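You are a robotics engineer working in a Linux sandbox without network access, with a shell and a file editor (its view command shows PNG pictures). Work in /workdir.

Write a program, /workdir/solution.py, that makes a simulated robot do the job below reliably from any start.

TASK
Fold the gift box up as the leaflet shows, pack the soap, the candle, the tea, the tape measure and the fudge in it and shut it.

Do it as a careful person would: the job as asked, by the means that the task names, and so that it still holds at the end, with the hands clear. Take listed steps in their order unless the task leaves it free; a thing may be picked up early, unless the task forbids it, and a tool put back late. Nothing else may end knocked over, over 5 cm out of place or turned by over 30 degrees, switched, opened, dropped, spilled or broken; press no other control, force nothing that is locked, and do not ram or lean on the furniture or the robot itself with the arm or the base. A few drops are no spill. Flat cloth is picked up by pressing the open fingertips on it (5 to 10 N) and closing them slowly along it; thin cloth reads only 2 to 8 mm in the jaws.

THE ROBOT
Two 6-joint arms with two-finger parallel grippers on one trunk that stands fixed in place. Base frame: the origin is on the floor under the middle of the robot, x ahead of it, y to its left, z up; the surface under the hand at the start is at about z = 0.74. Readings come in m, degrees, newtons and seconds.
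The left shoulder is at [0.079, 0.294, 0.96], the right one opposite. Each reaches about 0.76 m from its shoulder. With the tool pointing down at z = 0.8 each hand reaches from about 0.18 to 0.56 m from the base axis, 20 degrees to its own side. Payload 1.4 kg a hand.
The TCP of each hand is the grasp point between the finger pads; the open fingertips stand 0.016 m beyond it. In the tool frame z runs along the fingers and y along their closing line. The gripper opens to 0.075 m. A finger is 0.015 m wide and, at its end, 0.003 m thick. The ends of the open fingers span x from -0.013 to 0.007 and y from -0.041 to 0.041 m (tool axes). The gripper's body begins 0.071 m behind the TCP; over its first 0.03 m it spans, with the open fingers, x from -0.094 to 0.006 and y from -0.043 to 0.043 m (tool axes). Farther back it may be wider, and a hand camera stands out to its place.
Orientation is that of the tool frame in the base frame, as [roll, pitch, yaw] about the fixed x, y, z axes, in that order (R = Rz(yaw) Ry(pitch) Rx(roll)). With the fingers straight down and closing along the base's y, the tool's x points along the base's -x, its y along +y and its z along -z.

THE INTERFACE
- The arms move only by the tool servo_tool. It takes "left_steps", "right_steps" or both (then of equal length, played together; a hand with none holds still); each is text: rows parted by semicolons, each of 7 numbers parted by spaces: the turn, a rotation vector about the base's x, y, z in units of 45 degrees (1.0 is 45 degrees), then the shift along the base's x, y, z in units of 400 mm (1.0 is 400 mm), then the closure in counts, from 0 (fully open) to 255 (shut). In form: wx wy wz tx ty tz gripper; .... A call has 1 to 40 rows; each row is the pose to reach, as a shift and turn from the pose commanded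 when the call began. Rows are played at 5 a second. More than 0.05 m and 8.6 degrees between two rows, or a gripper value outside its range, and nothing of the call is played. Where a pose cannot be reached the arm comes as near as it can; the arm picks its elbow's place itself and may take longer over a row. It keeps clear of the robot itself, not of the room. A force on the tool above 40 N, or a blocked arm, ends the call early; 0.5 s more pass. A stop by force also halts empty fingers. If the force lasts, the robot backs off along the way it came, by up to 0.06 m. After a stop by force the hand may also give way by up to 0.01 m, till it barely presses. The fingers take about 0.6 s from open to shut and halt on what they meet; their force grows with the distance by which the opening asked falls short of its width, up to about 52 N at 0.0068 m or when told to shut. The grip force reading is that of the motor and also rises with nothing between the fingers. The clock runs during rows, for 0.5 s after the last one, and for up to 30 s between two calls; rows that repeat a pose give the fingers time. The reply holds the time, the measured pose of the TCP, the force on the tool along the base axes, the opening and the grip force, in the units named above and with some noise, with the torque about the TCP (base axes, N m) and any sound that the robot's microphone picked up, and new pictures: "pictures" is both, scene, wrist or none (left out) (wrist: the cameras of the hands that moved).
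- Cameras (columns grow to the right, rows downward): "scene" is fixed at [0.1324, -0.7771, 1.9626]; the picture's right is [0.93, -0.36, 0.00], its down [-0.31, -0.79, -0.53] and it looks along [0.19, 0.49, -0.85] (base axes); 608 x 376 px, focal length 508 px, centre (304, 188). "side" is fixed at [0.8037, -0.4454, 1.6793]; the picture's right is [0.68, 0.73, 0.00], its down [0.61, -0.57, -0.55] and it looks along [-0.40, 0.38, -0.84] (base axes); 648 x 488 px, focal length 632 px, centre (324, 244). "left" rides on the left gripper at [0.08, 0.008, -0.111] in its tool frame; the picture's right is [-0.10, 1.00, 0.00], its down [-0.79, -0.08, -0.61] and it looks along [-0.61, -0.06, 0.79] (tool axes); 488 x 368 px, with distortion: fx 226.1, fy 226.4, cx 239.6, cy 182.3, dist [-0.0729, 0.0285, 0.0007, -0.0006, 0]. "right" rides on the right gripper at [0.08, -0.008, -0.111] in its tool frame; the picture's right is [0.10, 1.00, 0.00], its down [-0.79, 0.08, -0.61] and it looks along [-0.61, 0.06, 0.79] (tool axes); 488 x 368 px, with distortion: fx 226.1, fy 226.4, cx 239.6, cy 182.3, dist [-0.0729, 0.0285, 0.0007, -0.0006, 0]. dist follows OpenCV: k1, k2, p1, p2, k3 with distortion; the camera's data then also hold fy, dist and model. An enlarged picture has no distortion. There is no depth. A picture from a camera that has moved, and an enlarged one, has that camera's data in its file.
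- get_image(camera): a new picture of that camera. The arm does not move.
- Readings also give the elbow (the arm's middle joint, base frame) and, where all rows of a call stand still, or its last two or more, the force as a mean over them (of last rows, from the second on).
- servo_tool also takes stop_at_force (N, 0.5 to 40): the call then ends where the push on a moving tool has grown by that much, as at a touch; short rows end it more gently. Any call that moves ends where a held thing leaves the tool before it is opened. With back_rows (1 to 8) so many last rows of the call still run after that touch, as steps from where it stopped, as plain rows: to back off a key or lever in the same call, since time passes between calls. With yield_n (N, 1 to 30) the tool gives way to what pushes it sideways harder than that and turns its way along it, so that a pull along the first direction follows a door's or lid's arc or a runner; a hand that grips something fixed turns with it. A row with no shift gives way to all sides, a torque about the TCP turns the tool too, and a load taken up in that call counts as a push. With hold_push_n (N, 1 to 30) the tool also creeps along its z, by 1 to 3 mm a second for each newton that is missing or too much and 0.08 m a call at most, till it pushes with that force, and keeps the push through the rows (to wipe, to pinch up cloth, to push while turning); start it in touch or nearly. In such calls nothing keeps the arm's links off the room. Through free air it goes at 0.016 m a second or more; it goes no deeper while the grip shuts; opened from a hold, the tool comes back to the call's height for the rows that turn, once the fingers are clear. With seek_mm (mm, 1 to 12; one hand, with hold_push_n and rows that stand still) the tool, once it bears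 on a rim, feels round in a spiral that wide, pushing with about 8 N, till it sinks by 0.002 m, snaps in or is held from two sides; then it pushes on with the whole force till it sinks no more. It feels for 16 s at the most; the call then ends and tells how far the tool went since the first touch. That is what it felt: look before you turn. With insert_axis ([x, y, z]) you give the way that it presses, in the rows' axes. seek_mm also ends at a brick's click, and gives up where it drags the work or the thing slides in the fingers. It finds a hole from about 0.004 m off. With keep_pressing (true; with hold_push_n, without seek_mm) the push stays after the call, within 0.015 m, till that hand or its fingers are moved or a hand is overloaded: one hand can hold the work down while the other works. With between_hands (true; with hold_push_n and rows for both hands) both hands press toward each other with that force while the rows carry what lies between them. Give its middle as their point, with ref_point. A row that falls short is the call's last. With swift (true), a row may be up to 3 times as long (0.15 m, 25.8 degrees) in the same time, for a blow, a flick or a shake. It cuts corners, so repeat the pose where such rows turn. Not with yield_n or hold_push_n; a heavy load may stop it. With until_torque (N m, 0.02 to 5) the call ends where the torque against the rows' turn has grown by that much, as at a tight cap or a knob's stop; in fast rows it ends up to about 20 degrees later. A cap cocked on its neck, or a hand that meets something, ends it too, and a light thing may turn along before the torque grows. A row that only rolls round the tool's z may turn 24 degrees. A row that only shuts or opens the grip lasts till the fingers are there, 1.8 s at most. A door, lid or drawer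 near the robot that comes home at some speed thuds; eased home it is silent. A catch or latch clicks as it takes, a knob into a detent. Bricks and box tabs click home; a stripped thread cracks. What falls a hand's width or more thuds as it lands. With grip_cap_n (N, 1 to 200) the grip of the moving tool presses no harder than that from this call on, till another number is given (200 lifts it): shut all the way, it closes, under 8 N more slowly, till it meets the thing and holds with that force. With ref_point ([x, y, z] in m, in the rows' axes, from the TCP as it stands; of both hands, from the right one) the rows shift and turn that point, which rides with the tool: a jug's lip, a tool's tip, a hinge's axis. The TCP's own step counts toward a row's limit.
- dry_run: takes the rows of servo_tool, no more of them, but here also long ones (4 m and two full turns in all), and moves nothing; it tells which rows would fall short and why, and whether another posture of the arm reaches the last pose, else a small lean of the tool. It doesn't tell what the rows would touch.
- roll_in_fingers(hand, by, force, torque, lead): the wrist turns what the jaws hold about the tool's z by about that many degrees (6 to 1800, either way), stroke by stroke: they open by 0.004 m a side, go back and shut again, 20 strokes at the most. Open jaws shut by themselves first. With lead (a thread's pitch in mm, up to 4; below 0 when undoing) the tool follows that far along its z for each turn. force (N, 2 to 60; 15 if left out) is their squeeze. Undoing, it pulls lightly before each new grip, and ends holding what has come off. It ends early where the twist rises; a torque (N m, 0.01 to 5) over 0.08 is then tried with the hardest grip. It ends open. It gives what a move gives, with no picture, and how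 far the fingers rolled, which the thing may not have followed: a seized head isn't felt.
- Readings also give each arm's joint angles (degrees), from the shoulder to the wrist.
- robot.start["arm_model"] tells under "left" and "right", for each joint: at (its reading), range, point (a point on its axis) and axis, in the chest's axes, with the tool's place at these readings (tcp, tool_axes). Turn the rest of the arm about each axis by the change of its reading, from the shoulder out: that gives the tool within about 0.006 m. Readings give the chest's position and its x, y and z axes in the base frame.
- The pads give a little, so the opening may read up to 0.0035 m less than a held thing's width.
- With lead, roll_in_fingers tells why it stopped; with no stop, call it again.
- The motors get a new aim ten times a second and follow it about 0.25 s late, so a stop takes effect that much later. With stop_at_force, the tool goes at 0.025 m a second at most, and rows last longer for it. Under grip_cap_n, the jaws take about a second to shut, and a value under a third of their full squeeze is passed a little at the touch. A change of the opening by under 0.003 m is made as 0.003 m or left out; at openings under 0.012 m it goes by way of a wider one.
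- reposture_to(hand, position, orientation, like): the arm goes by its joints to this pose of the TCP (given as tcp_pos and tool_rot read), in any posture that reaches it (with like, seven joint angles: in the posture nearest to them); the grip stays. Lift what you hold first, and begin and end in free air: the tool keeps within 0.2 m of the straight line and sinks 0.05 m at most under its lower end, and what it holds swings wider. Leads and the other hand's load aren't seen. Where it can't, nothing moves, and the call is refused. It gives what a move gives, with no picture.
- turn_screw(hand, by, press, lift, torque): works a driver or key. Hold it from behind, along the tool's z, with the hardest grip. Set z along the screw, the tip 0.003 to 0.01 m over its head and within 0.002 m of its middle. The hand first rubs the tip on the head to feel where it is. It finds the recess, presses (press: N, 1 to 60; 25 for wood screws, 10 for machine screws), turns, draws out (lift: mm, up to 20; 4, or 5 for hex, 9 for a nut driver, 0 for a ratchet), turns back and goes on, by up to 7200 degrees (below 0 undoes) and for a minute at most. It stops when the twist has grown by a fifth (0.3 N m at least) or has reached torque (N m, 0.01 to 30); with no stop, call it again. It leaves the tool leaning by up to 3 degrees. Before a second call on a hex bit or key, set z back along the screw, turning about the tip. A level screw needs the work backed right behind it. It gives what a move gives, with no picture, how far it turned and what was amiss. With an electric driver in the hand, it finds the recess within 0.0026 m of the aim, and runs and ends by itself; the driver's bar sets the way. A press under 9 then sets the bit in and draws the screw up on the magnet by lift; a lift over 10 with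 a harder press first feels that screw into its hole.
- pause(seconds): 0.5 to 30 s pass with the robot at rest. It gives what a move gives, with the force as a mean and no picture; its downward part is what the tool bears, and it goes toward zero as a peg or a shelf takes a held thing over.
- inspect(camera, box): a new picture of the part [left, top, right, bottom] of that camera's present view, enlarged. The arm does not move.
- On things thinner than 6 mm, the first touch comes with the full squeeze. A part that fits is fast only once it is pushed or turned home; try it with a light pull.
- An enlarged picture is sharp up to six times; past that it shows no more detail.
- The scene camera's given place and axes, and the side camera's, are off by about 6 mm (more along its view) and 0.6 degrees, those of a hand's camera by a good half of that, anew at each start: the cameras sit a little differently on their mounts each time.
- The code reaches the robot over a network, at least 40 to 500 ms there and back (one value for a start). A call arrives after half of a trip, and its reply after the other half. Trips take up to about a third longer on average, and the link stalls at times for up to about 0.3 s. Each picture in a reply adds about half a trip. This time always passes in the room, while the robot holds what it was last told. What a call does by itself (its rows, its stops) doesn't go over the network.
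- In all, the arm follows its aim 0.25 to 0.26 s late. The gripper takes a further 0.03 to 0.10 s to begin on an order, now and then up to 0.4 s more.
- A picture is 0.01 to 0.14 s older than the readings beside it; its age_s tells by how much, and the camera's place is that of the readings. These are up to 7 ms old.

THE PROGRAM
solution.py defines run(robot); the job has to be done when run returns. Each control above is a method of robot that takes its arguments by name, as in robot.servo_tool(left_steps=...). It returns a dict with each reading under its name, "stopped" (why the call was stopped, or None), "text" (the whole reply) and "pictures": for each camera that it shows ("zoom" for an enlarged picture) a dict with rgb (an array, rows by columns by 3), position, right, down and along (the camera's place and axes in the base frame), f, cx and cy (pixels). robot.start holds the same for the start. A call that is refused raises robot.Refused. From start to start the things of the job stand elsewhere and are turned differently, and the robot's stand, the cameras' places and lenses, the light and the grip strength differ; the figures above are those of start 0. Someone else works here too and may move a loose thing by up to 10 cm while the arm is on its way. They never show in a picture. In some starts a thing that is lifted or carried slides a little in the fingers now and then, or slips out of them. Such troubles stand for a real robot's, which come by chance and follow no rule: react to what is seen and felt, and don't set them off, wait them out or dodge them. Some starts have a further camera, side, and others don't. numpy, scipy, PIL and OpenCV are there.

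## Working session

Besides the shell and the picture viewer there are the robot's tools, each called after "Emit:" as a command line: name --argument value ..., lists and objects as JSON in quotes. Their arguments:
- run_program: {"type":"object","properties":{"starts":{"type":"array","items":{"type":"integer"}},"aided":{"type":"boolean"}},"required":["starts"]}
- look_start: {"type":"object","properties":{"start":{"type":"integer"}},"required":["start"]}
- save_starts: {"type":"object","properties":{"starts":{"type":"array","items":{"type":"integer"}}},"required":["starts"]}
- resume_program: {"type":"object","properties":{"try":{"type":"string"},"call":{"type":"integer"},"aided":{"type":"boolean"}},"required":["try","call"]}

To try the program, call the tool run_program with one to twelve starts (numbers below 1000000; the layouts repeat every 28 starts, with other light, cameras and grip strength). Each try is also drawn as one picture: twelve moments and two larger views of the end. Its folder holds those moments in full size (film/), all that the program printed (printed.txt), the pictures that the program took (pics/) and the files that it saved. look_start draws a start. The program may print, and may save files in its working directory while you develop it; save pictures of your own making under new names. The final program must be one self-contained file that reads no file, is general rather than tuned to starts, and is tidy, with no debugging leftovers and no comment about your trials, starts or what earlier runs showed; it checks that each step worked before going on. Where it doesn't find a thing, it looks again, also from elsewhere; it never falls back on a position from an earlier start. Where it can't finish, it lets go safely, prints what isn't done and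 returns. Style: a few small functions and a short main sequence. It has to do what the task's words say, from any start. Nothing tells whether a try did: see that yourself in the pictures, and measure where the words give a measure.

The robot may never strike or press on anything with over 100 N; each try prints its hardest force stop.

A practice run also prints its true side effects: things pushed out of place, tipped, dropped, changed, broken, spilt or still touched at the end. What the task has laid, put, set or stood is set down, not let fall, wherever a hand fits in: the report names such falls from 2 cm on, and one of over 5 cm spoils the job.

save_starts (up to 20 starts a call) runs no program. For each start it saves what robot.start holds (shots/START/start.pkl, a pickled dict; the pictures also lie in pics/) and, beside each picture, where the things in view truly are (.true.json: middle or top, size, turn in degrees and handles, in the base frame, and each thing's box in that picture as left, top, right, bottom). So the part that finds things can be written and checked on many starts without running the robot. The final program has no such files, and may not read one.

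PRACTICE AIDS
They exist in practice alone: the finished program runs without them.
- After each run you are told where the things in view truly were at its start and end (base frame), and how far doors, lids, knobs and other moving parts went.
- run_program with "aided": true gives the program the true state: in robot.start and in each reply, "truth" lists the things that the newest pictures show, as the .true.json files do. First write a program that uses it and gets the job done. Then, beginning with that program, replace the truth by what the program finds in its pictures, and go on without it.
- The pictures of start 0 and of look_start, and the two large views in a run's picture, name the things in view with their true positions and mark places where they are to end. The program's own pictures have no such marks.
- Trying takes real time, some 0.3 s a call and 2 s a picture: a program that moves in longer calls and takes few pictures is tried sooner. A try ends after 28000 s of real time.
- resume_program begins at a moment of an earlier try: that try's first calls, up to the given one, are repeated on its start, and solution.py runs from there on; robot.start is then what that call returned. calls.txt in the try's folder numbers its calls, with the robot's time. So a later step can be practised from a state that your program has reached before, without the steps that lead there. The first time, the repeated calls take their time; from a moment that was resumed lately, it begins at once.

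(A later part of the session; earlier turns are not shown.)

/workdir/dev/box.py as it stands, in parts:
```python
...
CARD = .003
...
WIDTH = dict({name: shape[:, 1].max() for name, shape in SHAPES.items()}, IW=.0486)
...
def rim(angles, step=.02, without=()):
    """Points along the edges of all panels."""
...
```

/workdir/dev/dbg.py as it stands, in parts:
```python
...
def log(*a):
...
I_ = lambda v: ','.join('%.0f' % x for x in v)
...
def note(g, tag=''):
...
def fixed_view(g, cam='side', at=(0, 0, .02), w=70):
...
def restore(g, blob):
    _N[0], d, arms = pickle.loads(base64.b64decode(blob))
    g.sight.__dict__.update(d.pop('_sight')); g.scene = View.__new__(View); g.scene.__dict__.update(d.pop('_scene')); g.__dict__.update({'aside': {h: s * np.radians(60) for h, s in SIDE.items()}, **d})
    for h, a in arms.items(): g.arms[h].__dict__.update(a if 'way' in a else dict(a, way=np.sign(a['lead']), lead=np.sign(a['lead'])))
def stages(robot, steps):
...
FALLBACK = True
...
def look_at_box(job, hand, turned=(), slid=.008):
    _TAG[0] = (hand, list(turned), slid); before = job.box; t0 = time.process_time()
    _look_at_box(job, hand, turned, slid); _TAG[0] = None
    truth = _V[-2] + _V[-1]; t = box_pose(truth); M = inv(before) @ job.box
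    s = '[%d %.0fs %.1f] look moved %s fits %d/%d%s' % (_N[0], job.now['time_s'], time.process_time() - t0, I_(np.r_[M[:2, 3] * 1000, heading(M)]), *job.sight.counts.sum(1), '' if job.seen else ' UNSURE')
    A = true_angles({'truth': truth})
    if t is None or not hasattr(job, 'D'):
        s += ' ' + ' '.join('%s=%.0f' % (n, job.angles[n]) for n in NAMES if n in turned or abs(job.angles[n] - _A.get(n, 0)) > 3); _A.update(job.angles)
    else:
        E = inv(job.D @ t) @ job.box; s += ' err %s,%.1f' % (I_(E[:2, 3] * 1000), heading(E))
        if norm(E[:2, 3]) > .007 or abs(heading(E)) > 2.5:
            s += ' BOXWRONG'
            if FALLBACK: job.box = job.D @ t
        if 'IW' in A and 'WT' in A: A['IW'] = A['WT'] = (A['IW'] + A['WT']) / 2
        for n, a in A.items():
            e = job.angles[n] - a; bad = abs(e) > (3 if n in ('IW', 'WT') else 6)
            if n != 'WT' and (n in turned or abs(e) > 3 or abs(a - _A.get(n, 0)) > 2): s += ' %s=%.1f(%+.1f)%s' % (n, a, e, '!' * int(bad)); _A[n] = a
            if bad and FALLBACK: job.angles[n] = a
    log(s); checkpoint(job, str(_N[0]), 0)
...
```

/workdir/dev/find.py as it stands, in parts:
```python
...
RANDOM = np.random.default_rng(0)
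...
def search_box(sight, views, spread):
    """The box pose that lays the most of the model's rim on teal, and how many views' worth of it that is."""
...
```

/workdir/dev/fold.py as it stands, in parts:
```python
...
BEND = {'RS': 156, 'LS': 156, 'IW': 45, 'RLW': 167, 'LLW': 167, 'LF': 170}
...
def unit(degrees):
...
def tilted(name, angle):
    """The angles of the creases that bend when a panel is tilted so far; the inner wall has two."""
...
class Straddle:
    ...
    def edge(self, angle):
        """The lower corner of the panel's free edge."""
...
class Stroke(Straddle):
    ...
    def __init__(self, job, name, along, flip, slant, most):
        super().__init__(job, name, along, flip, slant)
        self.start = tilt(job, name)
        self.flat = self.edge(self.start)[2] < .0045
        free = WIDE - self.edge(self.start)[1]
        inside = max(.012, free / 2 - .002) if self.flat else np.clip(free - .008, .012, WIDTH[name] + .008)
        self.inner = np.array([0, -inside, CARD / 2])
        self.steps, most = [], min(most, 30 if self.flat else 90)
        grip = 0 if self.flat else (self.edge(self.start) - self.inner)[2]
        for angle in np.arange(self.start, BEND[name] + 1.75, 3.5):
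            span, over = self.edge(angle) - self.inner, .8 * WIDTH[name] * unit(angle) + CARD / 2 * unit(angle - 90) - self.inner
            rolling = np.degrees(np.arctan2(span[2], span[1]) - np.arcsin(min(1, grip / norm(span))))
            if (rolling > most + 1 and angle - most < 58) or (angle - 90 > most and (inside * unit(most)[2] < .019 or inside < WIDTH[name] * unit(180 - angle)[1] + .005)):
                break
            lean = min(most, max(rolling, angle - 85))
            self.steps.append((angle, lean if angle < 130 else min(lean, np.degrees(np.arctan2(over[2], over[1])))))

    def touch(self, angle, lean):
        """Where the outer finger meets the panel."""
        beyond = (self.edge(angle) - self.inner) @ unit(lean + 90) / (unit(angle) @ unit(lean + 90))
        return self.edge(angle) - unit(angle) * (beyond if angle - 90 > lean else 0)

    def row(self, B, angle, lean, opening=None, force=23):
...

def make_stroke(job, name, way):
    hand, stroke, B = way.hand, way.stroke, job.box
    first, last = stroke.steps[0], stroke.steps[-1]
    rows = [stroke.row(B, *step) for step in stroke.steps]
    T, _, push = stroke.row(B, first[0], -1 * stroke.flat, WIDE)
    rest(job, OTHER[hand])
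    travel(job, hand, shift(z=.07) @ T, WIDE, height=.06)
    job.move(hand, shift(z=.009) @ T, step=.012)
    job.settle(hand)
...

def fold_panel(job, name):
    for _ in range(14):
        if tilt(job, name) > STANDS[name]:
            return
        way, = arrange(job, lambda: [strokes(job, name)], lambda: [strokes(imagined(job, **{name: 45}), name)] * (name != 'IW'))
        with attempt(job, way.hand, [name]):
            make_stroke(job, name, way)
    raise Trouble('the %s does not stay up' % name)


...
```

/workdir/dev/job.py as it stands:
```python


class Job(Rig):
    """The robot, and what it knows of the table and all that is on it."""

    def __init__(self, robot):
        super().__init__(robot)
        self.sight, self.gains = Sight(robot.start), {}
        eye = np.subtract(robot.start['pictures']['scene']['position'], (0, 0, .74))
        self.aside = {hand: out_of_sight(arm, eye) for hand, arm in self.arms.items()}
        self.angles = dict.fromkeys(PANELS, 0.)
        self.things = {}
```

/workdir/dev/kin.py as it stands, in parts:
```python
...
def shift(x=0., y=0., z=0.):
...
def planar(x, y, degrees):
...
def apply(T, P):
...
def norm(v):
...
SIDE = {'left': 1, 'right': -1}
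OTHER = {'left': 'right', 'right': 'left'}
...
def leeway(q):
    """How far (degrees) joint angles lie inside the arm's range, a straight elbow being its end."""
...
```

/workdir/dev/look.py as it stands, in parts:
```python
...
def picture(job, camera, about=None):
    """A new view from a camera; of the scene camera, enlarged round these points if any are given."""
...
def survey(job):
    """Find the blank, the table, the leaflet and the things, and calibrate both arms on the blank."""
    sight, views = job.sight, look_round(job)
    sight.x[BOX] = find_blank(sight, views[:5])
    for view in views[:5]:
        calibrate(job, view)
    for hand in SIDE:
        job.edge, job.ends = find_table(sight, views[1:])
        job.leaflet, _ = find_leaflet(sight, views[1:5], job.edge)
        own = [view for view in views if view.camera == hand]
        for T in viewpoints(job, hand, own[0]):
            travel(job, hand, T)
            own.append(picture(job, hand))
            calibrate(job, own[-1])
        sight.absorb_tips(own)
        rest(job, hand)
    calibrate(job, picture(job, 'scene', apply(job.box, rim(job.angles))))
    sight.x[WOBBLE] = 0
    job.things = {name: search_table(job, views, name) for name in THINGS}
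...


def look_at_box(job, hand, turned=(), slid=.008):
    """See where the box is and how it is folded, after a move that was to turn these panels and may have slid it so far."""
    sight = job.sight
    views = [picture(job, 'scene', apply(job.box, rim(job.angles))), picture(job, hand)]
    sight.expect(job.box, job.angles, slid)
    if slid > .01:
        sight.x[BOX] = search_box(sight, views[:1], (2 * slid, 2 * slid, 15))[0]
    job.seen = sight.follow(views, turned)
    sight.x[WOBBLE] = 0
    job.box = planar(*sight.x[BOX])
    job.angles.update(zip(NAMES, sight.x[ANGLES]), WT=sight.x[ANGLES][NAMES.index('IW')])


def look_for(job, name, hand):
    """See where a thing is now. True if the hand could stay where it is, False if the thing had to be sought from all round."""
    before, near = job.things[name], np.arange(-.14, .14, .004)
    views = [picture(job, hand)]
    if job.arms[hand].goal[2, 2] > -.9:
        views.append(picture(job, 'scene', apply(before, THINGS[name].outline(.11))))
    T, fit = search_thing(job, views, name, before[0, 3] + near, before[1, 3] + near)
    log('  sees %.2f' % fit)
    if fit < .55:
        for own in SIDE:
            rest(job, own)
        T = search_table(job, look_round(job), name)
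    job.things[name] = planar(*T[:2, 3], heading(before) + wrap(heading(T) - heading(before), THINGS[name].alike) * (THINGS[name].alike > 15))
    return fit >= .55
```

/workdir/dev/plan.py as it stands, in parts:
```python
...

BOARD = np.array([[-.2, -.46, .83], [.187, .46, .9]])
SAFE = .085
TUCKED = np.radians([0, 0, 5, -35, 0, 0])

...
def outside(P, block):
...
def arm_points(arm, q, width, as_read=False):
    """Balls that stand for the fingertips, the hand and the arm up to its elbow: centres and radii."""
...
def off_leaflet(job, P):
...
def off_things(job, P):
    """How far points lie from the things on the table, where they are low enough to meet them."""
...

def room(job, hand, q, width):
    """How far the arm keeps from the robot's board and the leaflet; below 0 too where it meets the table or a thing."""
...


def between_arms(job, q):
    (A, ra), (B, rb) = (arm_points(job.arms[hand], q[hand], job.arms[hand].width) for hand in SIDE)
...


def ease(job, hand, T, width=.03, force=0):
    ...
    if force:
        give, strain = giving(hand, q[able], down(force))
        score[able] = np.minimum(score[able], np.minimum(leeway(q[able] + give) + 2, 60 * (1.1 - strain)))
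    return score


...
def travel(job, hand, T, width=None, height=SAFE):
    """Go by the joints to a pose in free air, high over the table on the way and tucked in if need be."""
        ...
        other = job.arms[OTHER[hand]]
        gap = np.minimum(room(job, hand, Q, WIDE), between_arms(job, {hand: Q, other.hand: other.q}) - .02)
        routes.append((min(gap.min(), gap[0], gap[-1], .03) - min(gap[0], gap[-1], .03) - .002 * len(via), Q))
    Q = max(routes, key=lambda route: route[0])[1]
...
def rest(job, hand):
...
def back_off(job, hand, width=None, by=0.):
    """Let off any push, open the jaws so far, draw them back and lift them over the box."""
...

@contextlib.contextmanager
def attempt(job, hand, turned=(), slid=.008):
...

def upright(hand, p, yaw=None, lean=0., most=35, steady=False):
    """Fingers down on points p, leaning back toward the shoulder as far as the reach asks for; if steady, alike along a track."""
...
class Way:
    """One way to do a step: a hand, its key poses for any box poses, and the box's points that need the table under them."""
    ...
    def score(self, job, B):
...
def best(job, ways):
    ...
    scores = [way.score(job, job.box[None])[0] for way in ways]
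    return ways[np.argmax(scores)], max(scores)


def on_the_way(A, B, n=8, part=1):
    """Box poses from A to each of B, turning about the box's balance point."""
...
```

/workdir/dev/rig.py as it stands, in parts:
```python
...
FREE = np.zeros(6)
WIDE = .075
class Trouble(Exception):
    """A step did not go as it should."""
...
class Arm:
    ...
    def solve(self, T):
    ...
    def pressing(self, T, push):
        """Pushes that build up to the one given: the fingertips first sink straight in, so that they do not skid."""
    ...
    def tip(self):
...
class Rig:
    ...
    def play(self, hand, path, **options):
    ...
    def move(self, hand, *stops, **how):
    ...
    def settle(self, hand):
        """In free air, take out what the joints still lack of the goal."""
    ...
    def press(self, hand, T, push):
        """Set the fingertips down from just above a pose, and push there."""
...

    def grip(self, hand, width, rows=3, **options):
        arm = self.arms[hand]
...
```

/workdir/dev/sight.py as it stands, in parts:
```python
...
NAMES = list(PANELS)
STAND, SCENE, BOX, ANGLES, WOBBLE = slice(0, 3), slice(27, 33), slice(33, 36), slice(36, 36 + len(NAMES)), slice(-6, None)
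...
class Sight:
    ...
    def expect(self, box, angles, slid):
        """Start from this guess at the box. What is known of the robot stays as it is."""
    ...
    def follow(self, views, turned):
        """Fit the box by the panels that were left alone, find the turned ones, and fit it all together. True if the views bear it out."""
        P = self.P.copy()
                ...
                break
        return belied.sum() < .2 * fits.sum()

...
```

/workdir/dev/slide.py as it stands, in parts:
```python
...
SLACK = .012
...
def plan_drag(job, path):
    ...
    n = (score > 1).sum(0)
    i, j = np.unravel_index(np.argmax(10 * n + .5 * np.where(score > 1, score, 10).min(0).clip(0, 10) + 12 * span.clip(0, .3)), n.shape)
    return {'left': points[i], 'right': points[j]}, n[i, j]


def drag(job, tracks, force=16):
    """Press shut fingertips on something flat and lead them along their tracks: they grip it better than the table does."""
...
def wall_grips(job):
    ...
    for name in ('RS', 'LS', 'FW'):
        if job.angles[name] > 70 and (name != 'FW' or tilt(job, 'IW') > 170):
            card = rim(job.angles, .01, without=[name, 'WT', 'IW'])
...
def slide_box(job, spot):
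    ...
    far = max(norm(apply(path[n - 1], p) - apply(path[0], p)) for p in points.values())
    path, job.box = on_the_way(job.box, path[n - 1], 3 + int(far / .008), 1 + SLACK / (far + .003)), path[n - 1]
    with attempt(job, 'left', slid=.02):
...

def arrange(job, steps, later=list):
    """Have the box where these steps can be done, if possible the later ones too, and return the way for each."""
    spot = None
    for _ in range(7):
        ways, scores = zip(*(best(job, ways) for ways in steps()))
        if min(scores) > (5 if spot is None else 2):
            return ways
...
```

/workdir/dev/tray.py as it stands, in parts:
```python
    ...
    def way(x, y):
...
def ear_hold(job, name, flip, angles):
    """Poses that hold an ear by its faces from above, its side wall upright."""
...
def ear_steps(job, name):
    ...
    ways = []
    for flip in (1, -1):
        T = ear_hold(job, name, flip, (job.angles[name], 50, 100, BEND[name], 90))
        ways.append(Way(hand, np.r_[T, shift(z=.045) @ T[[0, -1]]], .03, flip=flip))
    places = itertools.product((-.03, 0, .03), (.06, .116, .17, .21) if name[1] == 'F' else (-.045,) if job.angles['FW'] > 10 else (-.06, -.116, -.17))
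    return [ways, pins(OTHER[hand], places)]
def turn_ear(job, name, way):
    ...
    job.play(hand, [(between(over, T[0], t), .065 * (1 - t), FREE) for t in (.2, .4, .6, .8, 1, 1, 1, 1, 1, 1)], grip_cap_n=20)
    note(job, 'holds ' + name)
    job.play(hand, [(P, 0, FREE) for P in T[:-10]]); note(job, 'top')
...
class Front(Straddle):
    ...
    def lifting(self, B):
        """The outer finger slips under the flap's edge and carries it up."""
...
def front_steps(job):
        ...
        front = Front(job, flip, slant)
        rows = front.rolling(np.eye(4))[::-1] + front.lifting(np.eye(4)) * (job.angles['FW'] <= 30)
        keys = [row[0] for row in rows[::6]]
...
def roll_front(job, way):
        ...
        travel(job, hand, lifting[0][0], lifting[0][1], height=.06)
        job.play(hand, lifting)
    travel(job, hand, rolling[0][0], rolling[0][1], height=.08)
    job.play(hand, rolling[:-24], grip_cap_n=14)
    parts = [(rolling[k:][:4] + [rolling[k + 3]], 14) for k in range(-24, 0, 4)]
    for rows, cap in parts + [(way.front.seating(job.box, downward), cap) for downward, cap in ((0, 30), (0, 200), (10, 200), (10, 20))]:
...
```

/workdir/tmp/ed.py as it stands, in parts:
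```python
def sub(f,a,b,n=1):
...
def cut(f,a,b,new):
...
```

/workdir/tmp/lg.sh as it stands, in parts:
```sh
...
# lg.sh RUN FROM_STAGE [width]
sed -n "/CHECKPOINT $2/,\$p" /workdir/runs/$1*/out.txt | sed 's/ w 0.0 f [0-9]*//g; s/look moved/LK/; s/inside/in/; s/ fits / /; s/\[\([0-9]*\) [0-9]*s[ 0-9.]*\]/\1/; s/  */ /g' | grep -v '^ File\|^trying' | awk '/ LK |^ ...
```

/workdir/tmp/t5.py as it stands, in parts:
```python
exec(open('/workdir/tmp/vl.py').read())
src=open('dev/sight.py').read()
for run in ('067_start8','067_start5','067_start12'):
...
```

```bash
cd /workdir && cat > tmp/p1.py <<'E'
exec(open('tmp/ed.py').read())
# ---- body model, tucked pose
sub('dev/plan.py', "BOARD = np.array([[-.2, -.46, .83], [.187, .46, .9]])", "BODY = np.array([[[-.2, 0, .79], [.179, .435, .885]], [[-.2, .235, .8], [.122, .365, 1.06]], [[-.2, 0, .8], [.125, .06, 2]]])")
sub('dev/plan.py', "TUCKED = np.radians([0, 0, 5, -35, 0, 0])", "TUCKED = np.radians([0, -10, 10, -20, 0, 0])")
cut('dev/plan.py', 'def room(job', 'def between_arms', '''def off_body(arm, q):
    """How far the arm keeps from the robot's board, shoulders and pole."""
    P, r = arm_points(arm, q, WIDE, True)
    P[..., 1] = abs(P[..., 1])
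    return np.min([(outside(P, block) - r).min(-1) for block in BODY], 0)


def room(job, hand, q, width):
    """How far the arm keeps from the robot and the leaflet; below 0 too where it meets the table or a thing."""
    P, r = arm_points(job.arms[hand], q, width)
    gap = (off_leaflet(job, P) - .015 - r).min(-1)
    near = (P[..., 0] - r).min(-1) < BODY[0, 1, 0] + .06
    gap[near] = np.minimum(gap[near], off_body(job.arms[hand], q[near]))
    gap[gap <= 0] = -1
    return np.where(((P[..., 2] - r)[..., 2:].min(-1) < .002) | (off_things(job, P[..., 2:-6, :]).min(-1) < 0), -1, gap)


''')
sub('dev/plan.py', """        score[able] = np.minimum(score[able], np.minimum(leeway(q[able] + give) + 2, 60 * (1.1 - strain)))
""", """        score[able] = np.min([score[able], leeway(q[able] + give) + 2, 60 * (1.1 - strain), off_body(job.arms[hand], q[able] + give) / .001], 0)
""")
sub('dev/plan.py', """        gap = np.minimum(room(job, hand, Q, WIDE), between_arms(job, {hand: Q, other.hand: other.q}) - .02)
""", """        over_table = np.minimum(job.ends[1] - P[..., 1] - r, P[..., 1] - r - job.ends[0]).min(-1) + .04
        gap = np.min([room(job, hand, Q, WIDE), between_arms(job, {hand: Q, other.hand: other.q}) - .02, over_table], 0)
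""")
cut('dev/plan.py', '@contextlib.contextmanager', 'def upright', '''def lift_hands(job):
    for hand, arm in job.arms.items():
        if arm.goal[2, 3] < .065:
            back_off(job, hand, min(WIDE, job.opening(hand) + .015))


@contextlib.contextmanager
def attempt(job, hand, turned=(), slid=.008):
    """Try a move on the box. If the robot is stopped in it, lift the hands clear. Then see what it did, and count it if it did nothing."""
    before, done = dict(job.angles), not turned
    try:
        yield
    except Trouble as trouble:
        log('trying again:', str(trouble)[:60])
        done = False
        lift_hands(job)
    look_at_box(job, hand, turned, slid)
    job.mishaps = 0 if done or any(job.angles[name] > before[name] + 2 for name in turned) else job.mishaps + 1


''')
sub('dev/plan.py', """    return ways[np.argmax(scores)], max(scores)
""", """    return ways[np.argmax(scores + RANDOM.uniform(0, 2 * job.mishaps, len(ways)) * np.greater(scores, 2))], max(scores)
""")
sub('dev/job.py', "        self.things = {}\n", "        self.things, self.mishaps = {}, 0\n")
sub('dev/dbg.py', "g.__dict__.update({'aside':", "g.__dict__.update({'mishaps': 0, 'aside':")
sub('dev/dbg.py', "    for h, a in arms.items(): g.arms[h]", "    g.angles = {k: float(v) for k, v in g.angles.items()}\n    for h, a in arms.items(): g.arms[h]")
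# ---- pressing
sub('dev/rig.py', """    def grip(self""", '''    def plant(self, hand, T, push):
        """Press on a spot. If the fingertips come down beside it, lift them and allow for that."""
        arm = self.arms[hand]
        self.press(hand, T, push)
        for _ in range(2):
            miss = (T - arm.tip())[:2, 3]
            if norm(miss) > .0045:
                log('  skid', I_(miss * 1000))
                self.play(hand, [(T, arm.width, p) for p in arm.pressing(T, push)[::-2]] + [(shift(z=.009) @ T, arm.width, FREE)])
                arm.trim = arm.trim + arm.solve(shift(*.8 * miss) @ T) - arm.solve(T)
                self.grip(hand, arm.width, 2)
                self.press(hand, T, push)

    def grip(self''')
cut('dev/fold.py', "        inside = max(.012, free", "    def touch(", '''        self.most = min(most, 30 if self.flat else 90)
        self.plan(max(.012, free / 2 - .002) if self.flat else np.clip(free - .008, .012, WIDTH[name] + .008))

    def plan(self, inside):
        """The panel's angles and the hand's leans, with the inner fingertip so far inside the crease."""
        self.inner, self.steps, most, width = np.array([0, -inside, CARD / 2]), [], self.most, WIDTH[self.name]
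        grip = 0 if self.flat else (self.edge(self.start) - self.inner)[2]
        for angle in np.arange(self.start, BEND[self.name] + 1.75, 3.5):
            span, over = self.edge(angle) - self.inner, .8 * width * unit(angle) + CARD / 2 * unit(angle - 90) - self.inner
            rolling = np.degrees(np.arctan2(span[2], span[1]) - np.arcsin(min(1, grip / norm(span))))
            if (rolling > most + 1 and angle - most < 58) or (angle - 90 > most and (inside * unit(most)[2] < .019 or inside < width * unit(180 - angle)[1] + .005)):
                break
            lean = min(most, max(rolling, angle - 85))
            self.steps.append((angle, lean if angle < 130 else min(lean, np.degrees(np.arctan2(over[2], over[1])))))

''')
cut('dev/fold.py', 'def make_stroke', 'def fold_panel', '''def close_on_edge(job, hand, stroke):
    """Come down astride the crease and close on the panel's edge. A low panel stops the jaws, which tells where the inner finger stands."""
    first, low = stroke.steps[0], stroke.start < 27
    T, _, push = stroke.row(job.box, first[0], -1 * stroke.flat, WIDE)
    travel(job, hand, shift(z=.07) @ T, WIDE, height=.06)
    job.move(hand, shift(z=.009) @ T, step=.012)
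    job.settle(hand)
    job.plant(hand, T, push)
    note(job, 'pressed %s inside %.0f to %.0f lean %.0f' % (stroke.name, -1000 * stroke.inner[1], *stroke.steps[-1]))
    span = stroke.row(job.box, *first)[1]
    rows = [(T, width, push) if stroke.flat else stroke.row(job.box, *first, width) for width in np.linspace(WIDE, span, 5)]
    rows += [(rows[-1][0], span - (.014 if low else .006), rows[-1][2])] * (5 if low else 2)
    job.play(hand, rows, grip_cap_n=18 if stroke.flat else 14 if stroke.steps[-1][0] < 135 else 20)
    note(job, 'closed')
    if job.opening(hand) < span - .011:
        raise Trouble('the finger missed the edge')
    if low and not stroke.flat:
        stroke.plan(max(.01, job.opening(hand) + .001 - span - stroke.inner[1]))


def make_stroke(job, hand, stroke):
    rest(job, OTHER[hand])
    close_on_edge(job, hand, stroke)
    rows, tight = [stroke.row(job.box, *step) for step in stroke.steps], .014 if stroke.flat else .003
    job.angles.update(tilted(stroke.name, .6 * (stroke.steps[-1][0] - (24 if stroke.name == 'IW' else 12))))
    job.play(hand, [(T, width - tight, push) for T, width, push in rows[1:] + rows[-1:] * 4])
    note(job, 'top')
    steepest = max(stroke.steps, key=lambda step: step[::-1])
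    opening = np.r_[np.arange(stroke.row(job.box, *steepest)[1], WIDE, .004), WIDE]
    job.play(hand, rows[:stroke.steps.index(steepest):-2] + [stroke.row(job.box, *steepest, width, 20) for width in opening])
    back_off(job, hand, WIDE, .04)


''')
sub('dev/fold.py', "make_stroke(job, name, way)", "make_stroke(job, way.hand, way.stroke)")
sub('dev/fold.py', "for _ in range(14):", "for _ in range(18):")
# ---- ears
sub('dev/tray.py', """    for flip in (1, -1):
        T = ear_hold(job, name, flip, (job.angles[name], 50, 100, BEND[name], 90))
        ways.append(Way(hand, np.r_[T, shift(z=.045) @ T[[0, -1]]], .03, flip=flip))
""", """    for flip in (1, -1) if job.angles[name] < 60 else (1,):
        T = ear_hold(job, name, flip, np.r_[np.linspace(job.angles[name], BEND[name], 4), 90])
        ways.append(Way(hand, np.r_[T, shift(z=.045) @ T[[0, -1]]], .03, 1.5 * (1 - flip), flip=flip))
""")
sub('dev/tray.py', "front.lifting(np.eye(4)) * (job.angles['FW'] <= 30)", "(front.lifting(np.eye(4)) if job.angles['FW'] <= 30 else [])")
sub('dev/tray.py', "note(job, 'holds ' + name)", "note(job, 'holds %s flip %d' % (name, way.flip))")
# ---- sliding
sub('dev/slide.py', "def drag(job, tracks, force=16):", "def drag(job, tracks, force):")
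sub('dev/slide.py', "+ 12 * span.clip(0, .3)), n.shape)", "+ 12 * span.clip(0, .3)\n                                      + RANDOM.uniform(0, 3 * job.mishaps, n.shape)), n.shape)")
cut('dev/slide.py', "    path, job.box = on_the_way(job.box, path[n - 1], 3", "def arrange", '''    path = on_the_way(job.box, path[n - 1], 3 + int(far / .008), 1 + SLACK / (far + .003))
    tracks = {hand: apply(path, p) for hand, p in points.items()}
    with attempt(job, 'left', slid=.02):
        try:
            drag(job, tracks, (16, 12, 9)[job.mishaps % 3])
        finally:
            job.box = path[np.argmin(sum(norm((P - job.arms[hand].tip()[:3, 3])[:, :2]) for hand, P in tracks.items()))]


''')
sub('dev/slide.py', "for _ in range(7):", "for _ in range(10):")
sub('dev/slide.py', "if min(scores) > (5 if spot is None else 2):", "if min(scores) > (4 + 3 * min(job.mishaps, 2) if spot is None else 2):")
sub('dev/slide.py', "if job.angles[name] > 70 and", "if job.angles[name] > 60 and")
# ---- looking
cut('dev/look.py', 'def look_at_box', 'def look_for', '''def look_at_box(job, hand, turned=(), slid=.008):
    """See where the box is and how it is folded, after a move that was to turn these panels and may have slid it so far.
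    If it does not look as it should, the arms go out of the way and it is sought farther round."""
    sight, found = job.sight, []
    for far in (slid, .07):
        about = apply(job.box, rim(job.angles)) + np.multiply([[(-1, -1, 0)], [(-1, 1, 0)], [(1, -1, 0)], [(1, 1, 0)]], far)
        views = [picture(job, 'scene', about.reshape(-1, 3)), picture(job, hand)]
        sight.expect(job.box, job.angles, min(far, .02))
        if far > .01:
            sight.x[BOX] = search_box(sight, views[:1], (2 * far, 2 * far, 10 + 400 * far))[0]
        fits, belied = sight.follow(views, turned)
        found.append((fits - 3 * belied, sight.x[BOX].tolist(), sight.x[ANGLES].tolist()))
        job.seen = belied < .2 * fits and fits > 60
        if job.seen:
            break
        log('  unsure', fits, belied)
        for own in SIDE:
            rest(job, own)
    sight.x[WOBBLE] = 0
    _, place, angles = max(found)
    job.box = planar(*place)
    job.angles.update(zip(NAMES, angles), WT=angles[NAMES.index('IW')])


''')
sub('dev/sight.py', "        return belied.sum() < .2 * fits.sum()", "        return fits.sum(), belied.sum()")
sub('dev/sight.py', "True if the views bear it out.", "Counts marks as absorb does.")
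sub('dev/look.py', """            travel(job, hand, T)
            own.append""", """            with contextlib.suppress(Trouble):
                travel(job, hand, T)
            own.append""")
sub('dev/dbg.py', "            if bad and FALLBACK: job.angles[n] = a", "            if bad and FALLBACK: job.angles[n] = float(a)")
E
python3 tmp/p1.py && python3 mk.py && cat tmp/simall.sh && cat tmp/smoke.py | head -40; grep -n BOARD dev/*.py
```

```text
dev/plan.py:5:BOARD = np.array([[-.2, -.46, .83], [.187, .46, .9]])
dev/plan.py:50:    near = (P[..., 0] - r).min(-1) < BOARD[1, 0] + .05
dev/plan.py:51:    gap[near] = np.minimum(gap[near], (outside(arm_points(job.arms[hand], q[near], width, True)[0], BOARD) - r).min(-1))Traceback (most recent call last):
  File "/workdir/tmp/p1.py", line 3, in <module>
    sub('dev/plan.py', "BOARD = np.array([[-.2, -.46, .83], [.187, .46, .9]])", "BODY = np.array([[[-.2, 0, .79], [.179, .435, .885]], [[-.2, .235, .8], [.122, .365, 1.06]], [[-.2, 0, .8], [.125, .06, 2]]])")
    ~~~^^^^^^^^^^^^^^^^^^^^^^^^^^^^^^^^^^^^^^^^^^^^^^^^^^^^^^^^^^^^^^^^^^^^^^^^^^^^^^^^^^^^^^^^^^^^^^^^^^^^^^^^^^^^^^^^^^^^^^^^^^^^^^^^^^^^^^^^^^^^^^^^^^^^^^^^^^^^^^^^^^^^^^^^^^^^^^^^^^^^^^^^^^^^^^^^^^^^^^^^^
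  File "<string>", line 2, in sub
FileNotFoundError: [Errno 2] No such file or directory: '/workdir/dev/dev/plan.py'
```

```bash
cd /workdir && cat tmp/ed.py; sed -i "s#('dev/#('#" tmp/p1.py && python3 tmp/p1.py && python3 mk.py && cat tmp/simall.sh; grep -n BOARD dev/*.py
```

```text
def sub(f,a,b,n=1):
    s=open('/workdir/dev/'+f).read(); assert a in s,(f,a); open('/workdir/dev/'+f,'w').write(s.replace(a,b) if n==0 else s.replace(a,b,n))
def cut(f,a,b,new):
    s=open('/workdir/dev/'+f).read(); i=s.index(a); j=s.index(b,i) if b else len(s); open('/workdir/dev/'+f,'w').write(s[:i]+new+s[j:])
#!/bin/bash
printf '%s\n' "$@" | OMP_NUM_THREADS=1 OPENBLAS_NUM_THREADS=1 xargs -P 2 -I{} sh -c 'python3 tmp/sim.py {} > /tmp/sim_{}.txt 2>&1'
for r in "$@"; do echo "$r $(grep -o 'edge [0-9.]*' runs/$r/out.txt | head -1): drags $(grep -c '^drag' /tmp/sim_$r.txt) leads $(grep -c '^lead' /tmp/sim_$r.txt) draws $(grep -c '^draw' /tmp/sim_$r.txt) leeway $(grep -c '!!' /tmp/sim_$r.txt) cpu $(grep '^==' /tmp/sim_$r.txt | awk '{s+=$5} END {print s}') $(grep '^==' /tmp/sim_$r.txt | tail -1) $(grep 'TROUBLE\|Error' /tmp/sim_$r.txt | head -1)"; done
```

```bash
cd /workdir && cat tmp/sim.py; time timeout 500 tmp/simall.sh 068_start{2,5,7,9}
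```

```text
"""Ideal-world planner test: python3 tmp/sim.py RUN [FROM] ; uses cp_survey of that run"""
exec(open('/workdir/tmp/vl.py').read())
import os; os.makedirs('/tmp/fk',exist_ok=True)
class R:
    def __init__(s): s.start=pickle.load(open('/workdir/shots/2/start.pkl','rb')); s.now=dict(s.start); s.t=0; s.calls=0; s.w=.06
    def servo_tool(s,**k):
        s.calls+=1; r=dict(s.now,text='',stopped=None)
        for h in SIDE:
            if h+'_steps' in k:
                T0=G.arms[h].sent; rows=np.array([x.split() for x in k[h+'_steps'].split(';')],float)
                for i,x in enumerate(rows):
                    T=pose(T0[:3,3]+.4*x[3:6],Rotation.from_rotvec(x[:3]*np.pi/4).as_matrix()@T0[:3,:3]); q=ik(h,T)
                    if leeway(q)<-1: print('  !! leeway',h,round(leeway(q),1),np.degrees(q).round()); break
                q=np.degrees(G.arms[h].solve(G.arms[h].goal)); sd=SIDE[h]
                r[h+'_joint angles']=[-sd*q[0],q[1],0,q[2]+90,q[3]+90,sd*q[4]+90,sd*q[5]]
                r[h+'_grip_width']=max(s.w if k.get('grip_cap_n',99)<19 else .003,.075*(1-rows[-1,6]/255))
        r['time_s']+=.2*len(rows)+.8; s.now=r; return r
rng=np.random.default_rng(1)
def sim(run,frm='survey',upto=7,quiet=False):
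    global G, look_at_box, look_for, grip_as_seen, note, reach_for
    r=R(); G=g=Job(r); restore(g,base64.b64encode(open(glob.glob('/workdir/runs/%s*/cp_%s.pkl'%(run,frm))[0],'rb').read()))
    for h,a in g.arms.items():
        q=np.degrees(a.q); sd=SIDE[h]; r.now[h+'_joint angles']=[-sd*q[0],q[1],0,q[2]+90,q[3]+90,sd*q[4]+90,sd*q[5]]
    if 1:
        V=load(run); g.sight.x[WOBBLE]=0; g.things={n:search_table(g,[mkview(d) for d in V[:7]],n) for n in THINGS}
    def look_at_box(job,hand,turned=(),slid=0):
        r.w=.06
        k=1 if slid>.01 else .35
        job.box=job.box@shift(y=.06)@planar(*(rng.normal(size=3)*(.007*k,.007*k,3*k*k)))@shift(y=-.06)
        if job.angles['FW']>80: job.angles.update(WT=90,IW=90,FW=90)
    def look_for(job,name,hand): r.w=THINGS[name].width; return True
    note=lambda *a:0
    names=[n for n,_ in ALL]
    for n,f in ALL[names.index(frm)+1:upto]:
        t0=time.time()
        try: f(g)
        except Trouble as e: print('TROUBLE',n,e); return g
        print('== %s %.0fs cpu %.0f'%(n,r.now['time_s'],time.time()-t0))
    if upto>=7:
        try: arrange(g, lambda: [wall_holds(g), flap_lifts(g), lid_sweeps(g)])
        except Trouble as e: print('TROUBLE lid',e)
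    return g
if __name__=='__main__': sim(*sys.argv[1:3])
068_start2 edge 0.344: drags 1 leads 7 draws 1 leeway 0 cpu 32 == pack 1383s cpu 2 
068_start5 edge 0.300: drags 1 leads 7 draws 2 leeway 0 cpu 41 == pack 1429s cpu 2 
068_start7 edge 0.216: drags 1 leads 6 draws 0 leeway 0 cpu 38 == pack 1347s cpu 2 
068_start9 edge 0.256: drags 0 leads 7 draws 0 leeway 0 cpu 38 == pack 1378s cpu 2 
real	1m26.247s
user	2m32.978s
sys	0m6.312s
```

```bash
cd /workdir && python3 - <<'E'
exec(open('tmp/ed.py').read())
sub('tray.py', "        job.play(hand, lifting)\n", "        job.play(hand, lifting[:-6]); note(job, 'lifted'); fixed_view(job, at=(0, -.09, .03))\n        job.play(hand, lifting[-6:]); note(job, 'let go')\n")
sub('tray.py', "    job.play(hand, rolling[:-24], grip_cap_n=14)\n", "    job.play(hand, rolling[:-24], grip_cap_n=14); note(job, 'rolled'); fixed_view(job, at=(0, -.09, .03))\n")
E
ls runs/074_start1*/cp_359.pkl; python3 mk.py 074_start1:359:ears
```

```text
runs/074_start1/cp_359.pkl
resume 074_start1 call 359 t 859.3
```

Emit:
resume_program --try "074_start1" --call 359 --aided true

```text
start 1: the program ran to its end; ended at 971 s after 48 calls; force stops 0; side effects: none; picture: runs/076_start1/film.png
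truly, at the start (base frame, m): gift box middle [0.38, 0.093, 0.741], turned 156.0 degrees; soap middle [0.312, 0.461, 0.75], turned 132.0 degrees; gift box inside top [0.379, 0.091, 0.743], turned 156.0 degrees; candle middle [0.427, 0.374, 0.75], turned 95.0 degrees; tea middle [0.545, 0.331, 0.75], turned 177.0 degrees; tape measure middle [0.326, -0.393, 0.749], turned -90.0 degrees; fudge middle [0.54, -0.351, 0.75], turned 144.0 degrees; gift box right side middle [0.279, 0.138, 0.741], turned to 0.0 degrees (shut 90.0, open 0.0); gift box right front ear middle [0.326, 0.245, 0.741], turned to -0.0 degrees (shut 90.0, open 0.0); gift box right back ear middle [0.232, 0.032, 0.741], turned to 0.0 degrees (shut 90.0, open 0.0); gift box front wall middle [0.427, 0.199, 0.741], turned to -0.0 degrees (shut 90.0, open 0.0); gift box wall top middle [0.439, 0.225, 0.741], turned to -0.0 degrees (shut 90.0, open 0.0); gift box inner wall middle [0.45, 0.25, 0.741], turned to 0.0 degrees (shut 90.0, open 0.0); gift box back wall middle [0.333, -0.013, 0.741], turned to -0.0 degrees (shut 90.0, open 0.0); gift box left side middle [0.482, 0.048, 0.741], turned to 0.0 degrees (shut 90.0, open 0.0); gift box left front ear middle [0.529, 0.155, 0.741], turned to -0.0 degrees (shut 90.0, open 0.0)
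truly, at the end (base frame, m): gift box middle [0.378, 0.022, 0.741], turned -180.0 degrees; soap middle [0.262, 0.556, 0.75], turned -120.0 degrees; gift box inside top [0.378, 0.02, 0.743], turned -180.0 degrees; candle middle [0.353, 0.557, 0.75], turned -168.0 degrees; tea middle [0.46, 0.561, 0.75], turned -149.0 degrees; tape measure middle [0.275, -0.553, 0.749], turned -59.0 degrees; fudge middle [0.385, -0.556, 0.75], turned 151.0 degrees; gift box inner wall middle [0.376, 0.153, 0.781], turned to 69.1 degrees (shut 90.0, open 0.0); gift box left front ear middle [0.438, 0.112, 0.77], turned to 87.5 degrees (shut 90.0, open 0.0); gift box right front ear middle [0.316, 0.11, 0.769], turned to 89.2 degrees (shut 90.0, open 0.0); gift box front wall middle [0.377, 0.137, 0.748], turned to 15.8 degrees (shut 90.0, open 0.0); gift box wall top middle [0.376, 0.163, 0.758], turned to 34.0 degrees (shut 90.0, open 0.0); gift box right back ear middle [0.316, -0.067, 0.769], turned to 90.7 degrees (shut 90.0, open 0.0); gift box left back ear middle [0.441, -0.068, 0.77], turned to 86.9 degrees (shut 90.0, open 0.0); gift box back wall middle [0.378, -0.095, 0.742], turned to 0.2 degrees (shut 90.0, open 0.0); gift box right side middle [0.288, 0.021, 0.766], turned to 83.2 degrees (shut 90.0, open 0.0)
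truly, parts that move: gift box right side turns from 90 (shut) to 0 (open) degrees: 0 at the start, 0 to 147 on the way, 83.2 at the end; gift box right front ear turns from 90 (shut) to 0 (open) degrees: -0 at the start, -28 to 160.8 on the way, 89.2 at the end; gift box right back ear turns from 90 (shut) to 0 (open) degrees: 0 at the start, -28 to 164 on the way, 90.7 at the end; gift box front wall turns from 90 (shut) to 0 (open) degrees: -0 at the start, -9.1 to 91.7 on the way, 15.8 at the end; gift box wall top turns from 90 (shut) to 0 (open) degrees: -0 at the start, -0.1 to 61.6 on the way, 34 at the end; gift box inner wall turns from 90 (shut) to 0 (open) degrees: 0 at the start, -0.1 to 118 on the way, 69.1 at the end; gift box back wall turns from 90 (shut) to 0 (open) degrees: -0 at the start, -7.2 to 2 on the way, 0.2 at the end; gift box left side turns from 90 (shut) to 0 (open) degrees: 0 at the start, 0 to 144.6 on the way, 82 at the end
```

```bash
cd /workdir; sed 's/ w 0.0 f [0-9]*//g; s/look moved/LK/; s/inside/in/; s/ fits / /; s/  */ /g' runs/076_start1/out.txt | cut -c1-220
```

```text
[360 866s] pin at [(0, 0.035, 0)]: [5.011 0.049] 
[366 890s] lifted FW=90.1 IW=14.3 LBE=87.0 LFE=90.0 RBE=90.8 RFE=89.9 RS=83.0 WT=5.6 | r 1,28,9 d 1,-7,6 F 1,3,22
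[369 892s] let go FW=44.7 IW=9.9 LFE=87.5 LS=81.9 WT=1.4 | r 2,28,9 d 2,-7,6 F 1,3,22
[371 901s] rolled FW=91.7 IW=27.3 LFE=104.1 RFE=102.9 WT=54.9 | l 2,-78,54 d 2,5,-5 F 1,1,6 w 49.3 f 1 | r 1,28,9 d 1,-7,6 F 1,2,23
[373 903s] rolling IW=34.4 RS=84.4 WT=58.3 | l 1,-77,48 d 1,6,-4 F 2,-0,7 w 46.8 f 1 | r 1,28,9 d 1,-7,6 F 1,2,22
[374 905s] rolling IW=46.5 LFE=102.7 RFE=101.6 WT=53.8 | l 2,-75,46 d 2,4,2 F 2,-1,9 w 44.1 f 1 | r 1,28,9 d 1,-7,6 F 1,2,22
[375 907s] rolling FW=90.6 IW=69.0 LFE=94.0 RFE=93.7 RS=86.2 WT=60.2 | l 4,-78,29 d 4,0,-5 F 1,-3,5 w 38.6 f 2 | r 1,28,9 d 1,-7,6 F 1,3,23
 NOTE 376 stopped in row 5 (left hand): the held thing left the tool; the commanded pose is now the measured one [0.2, -0.1, 0.3] [-0.3, -2.3, 5.9]
[376 909s] rolling FW=87.8 IW=86.1 LFE=89.4 RFE=89.4 WT=59.5 | l 2,-80,13 d 0,0,0 F -0,0,0 w 35.3 f 3 | r 3,30,5 d 0,0,0 F 0,2,6
[377 911s] rolling IW=92.8 WT=58.5 | l 3,-82,12 d 3,-3,-5 F 3,-5,4 w 31.3 f 3 | r 2,27,9 d 2,-8,6 F 2,2,21
 NOTE 378 stopped in row 5 (left hand): the held thing left the tool; the commanded pose is now the measured one [-0.5, -0.2, 0.9] [-0.4, -2.8, 5.9]
[378 913s] rolling FW=88.9 IW=102.5 RS=87.1 | l 1,-85,8 d 0,0,0 F 1,0,1 w 23.5 f 3 | r 3,31,4 d 0,0,0 F 0,3,6
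[379 915s] rolling FW=90.4 IW=118.0 RS=88.0 WT=61.6 | l 2,-93,7 d 2,-5,-4 F 3,-7,0 w 8.4 f 32 | r 2,28,9 d 2,-7,6 F -0,-1,17
[380 916s] rolling | l 2,-93,7 d 2,-5,-4 F 3,-7,-0 w 8.4 f 33 | r 2,28,9 d 2,-7,6 F -0,0,16
[381 918s] rolling | l 2,-92,9 d 2,-5,-2 F 1,-5,9 w 8.6 f 32 | r 1,28,9 d 1,-7,6 F -1,-1,17
[382 920s] rolling | l 3,-92,8 d 3,-5,-3 F 2,-7,11 w 8.6 f 32 | r 1,28,9 d 1,-7,6 F 0,-0,17
[386 926s 0.4] LK -3,-2,-0 210/2 err -1,0,-0.6 IW=52.2(+1.4) FW=52.0(-4.5) RS=83.2(-1.8)
[387 932s] pin at [(0, 0.035, 0)]: [5.264 0.063] IW=69.4 LFE=87.5
[392 947s] rolled FW=40.0 IW=75.9 LFE=97.9 RFE=111.1 WT=49.6 | l 3,-89,63 d 3,-12,16 F 1,-7,7 w 75.0 f 0 | r 0,33,8 d 0,-2,5 F 2,4,25
[394 949s] rolling FW=52.0 IW=69.8 LFE=88.3 RFE=89.5 WT=34.8 | l -4,-41,82 d -4,25,30 F 2,-1,0 w 75.0 f 0 | r 0,33,8 d 0,-2,5 F 2,2,26
[395 951s] rolling FW=-0.1 IW=84.0 LFE=87.5 | l -1,-91,30 d -1,-12,-14 F 1,0,3 w 43.9 f 0 | r 0,33,8 d 0,-2,5 F 2,4,25
[396 952s] rolling FW=14.3 IW=69.1 WT=34.0 | l 4,-75,19 d 4,4,-15 F 2,-2,1 w 40.7 f 0 | r 0,33,9 d 0,-2,6 F 2,3,25
[397 954s] rolling FW=15.7 LFE=94.5 | l -0,-68,10 d -0,11,-14 F 3,-2,1 w 34.9 f 0 | r 0,33,9 d 0,-2,6 F 3,3,27
[398 956s] rolling LFE=99.1 | l -2,-65,8 d -2,14,-9 F 2,-2,2 w 31.9 f 0 | r 0,33,9 d 0,-2,6 F 2,3,25
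[399 958s] rolling LFE=100.7 | l -0,-67,7 d -0,14,-5 F -0,-1,7 w 26.0 f 1 | r 0,33,9 d 0,-2,6 F 1,4,25
[400 960s] rolling LFE=111.7 | l -4,-70,13 d -4,17,2 F 3,-2,-0 w 0.4 f 14 | r -0,34,9 d -0,-1,6 F 2,4,26
[401 962s] rolling | l -4,-70,13 d -4,17,2 F 2,-2,0 w 0.2 f 14 | r -0,33,9 d -0,-2,6 F 1,3,26
[402 963s] rolling LFE=115.7 | l 3,-68,5 d 3,20,-5 F 3,-2,6 w 0.4 f 15 | r -0,33,8 d -0,-2,5 F 1,3,27
[403 965s] rolling | l 3,-68,5 d 3,20,-5 F 4,-1,8 w 0.4 f 15 | r -0,33,8 d -0,-2,5 F 1,3,26
[407 970s 0.4] LK -2,-5,0 270/4 err -1,-1,0.5 IW=51.5(-0.8) LFE=87.5(-1.8) FW=15.8(+0.0)
TROUBLE the inner wall does not click in
```

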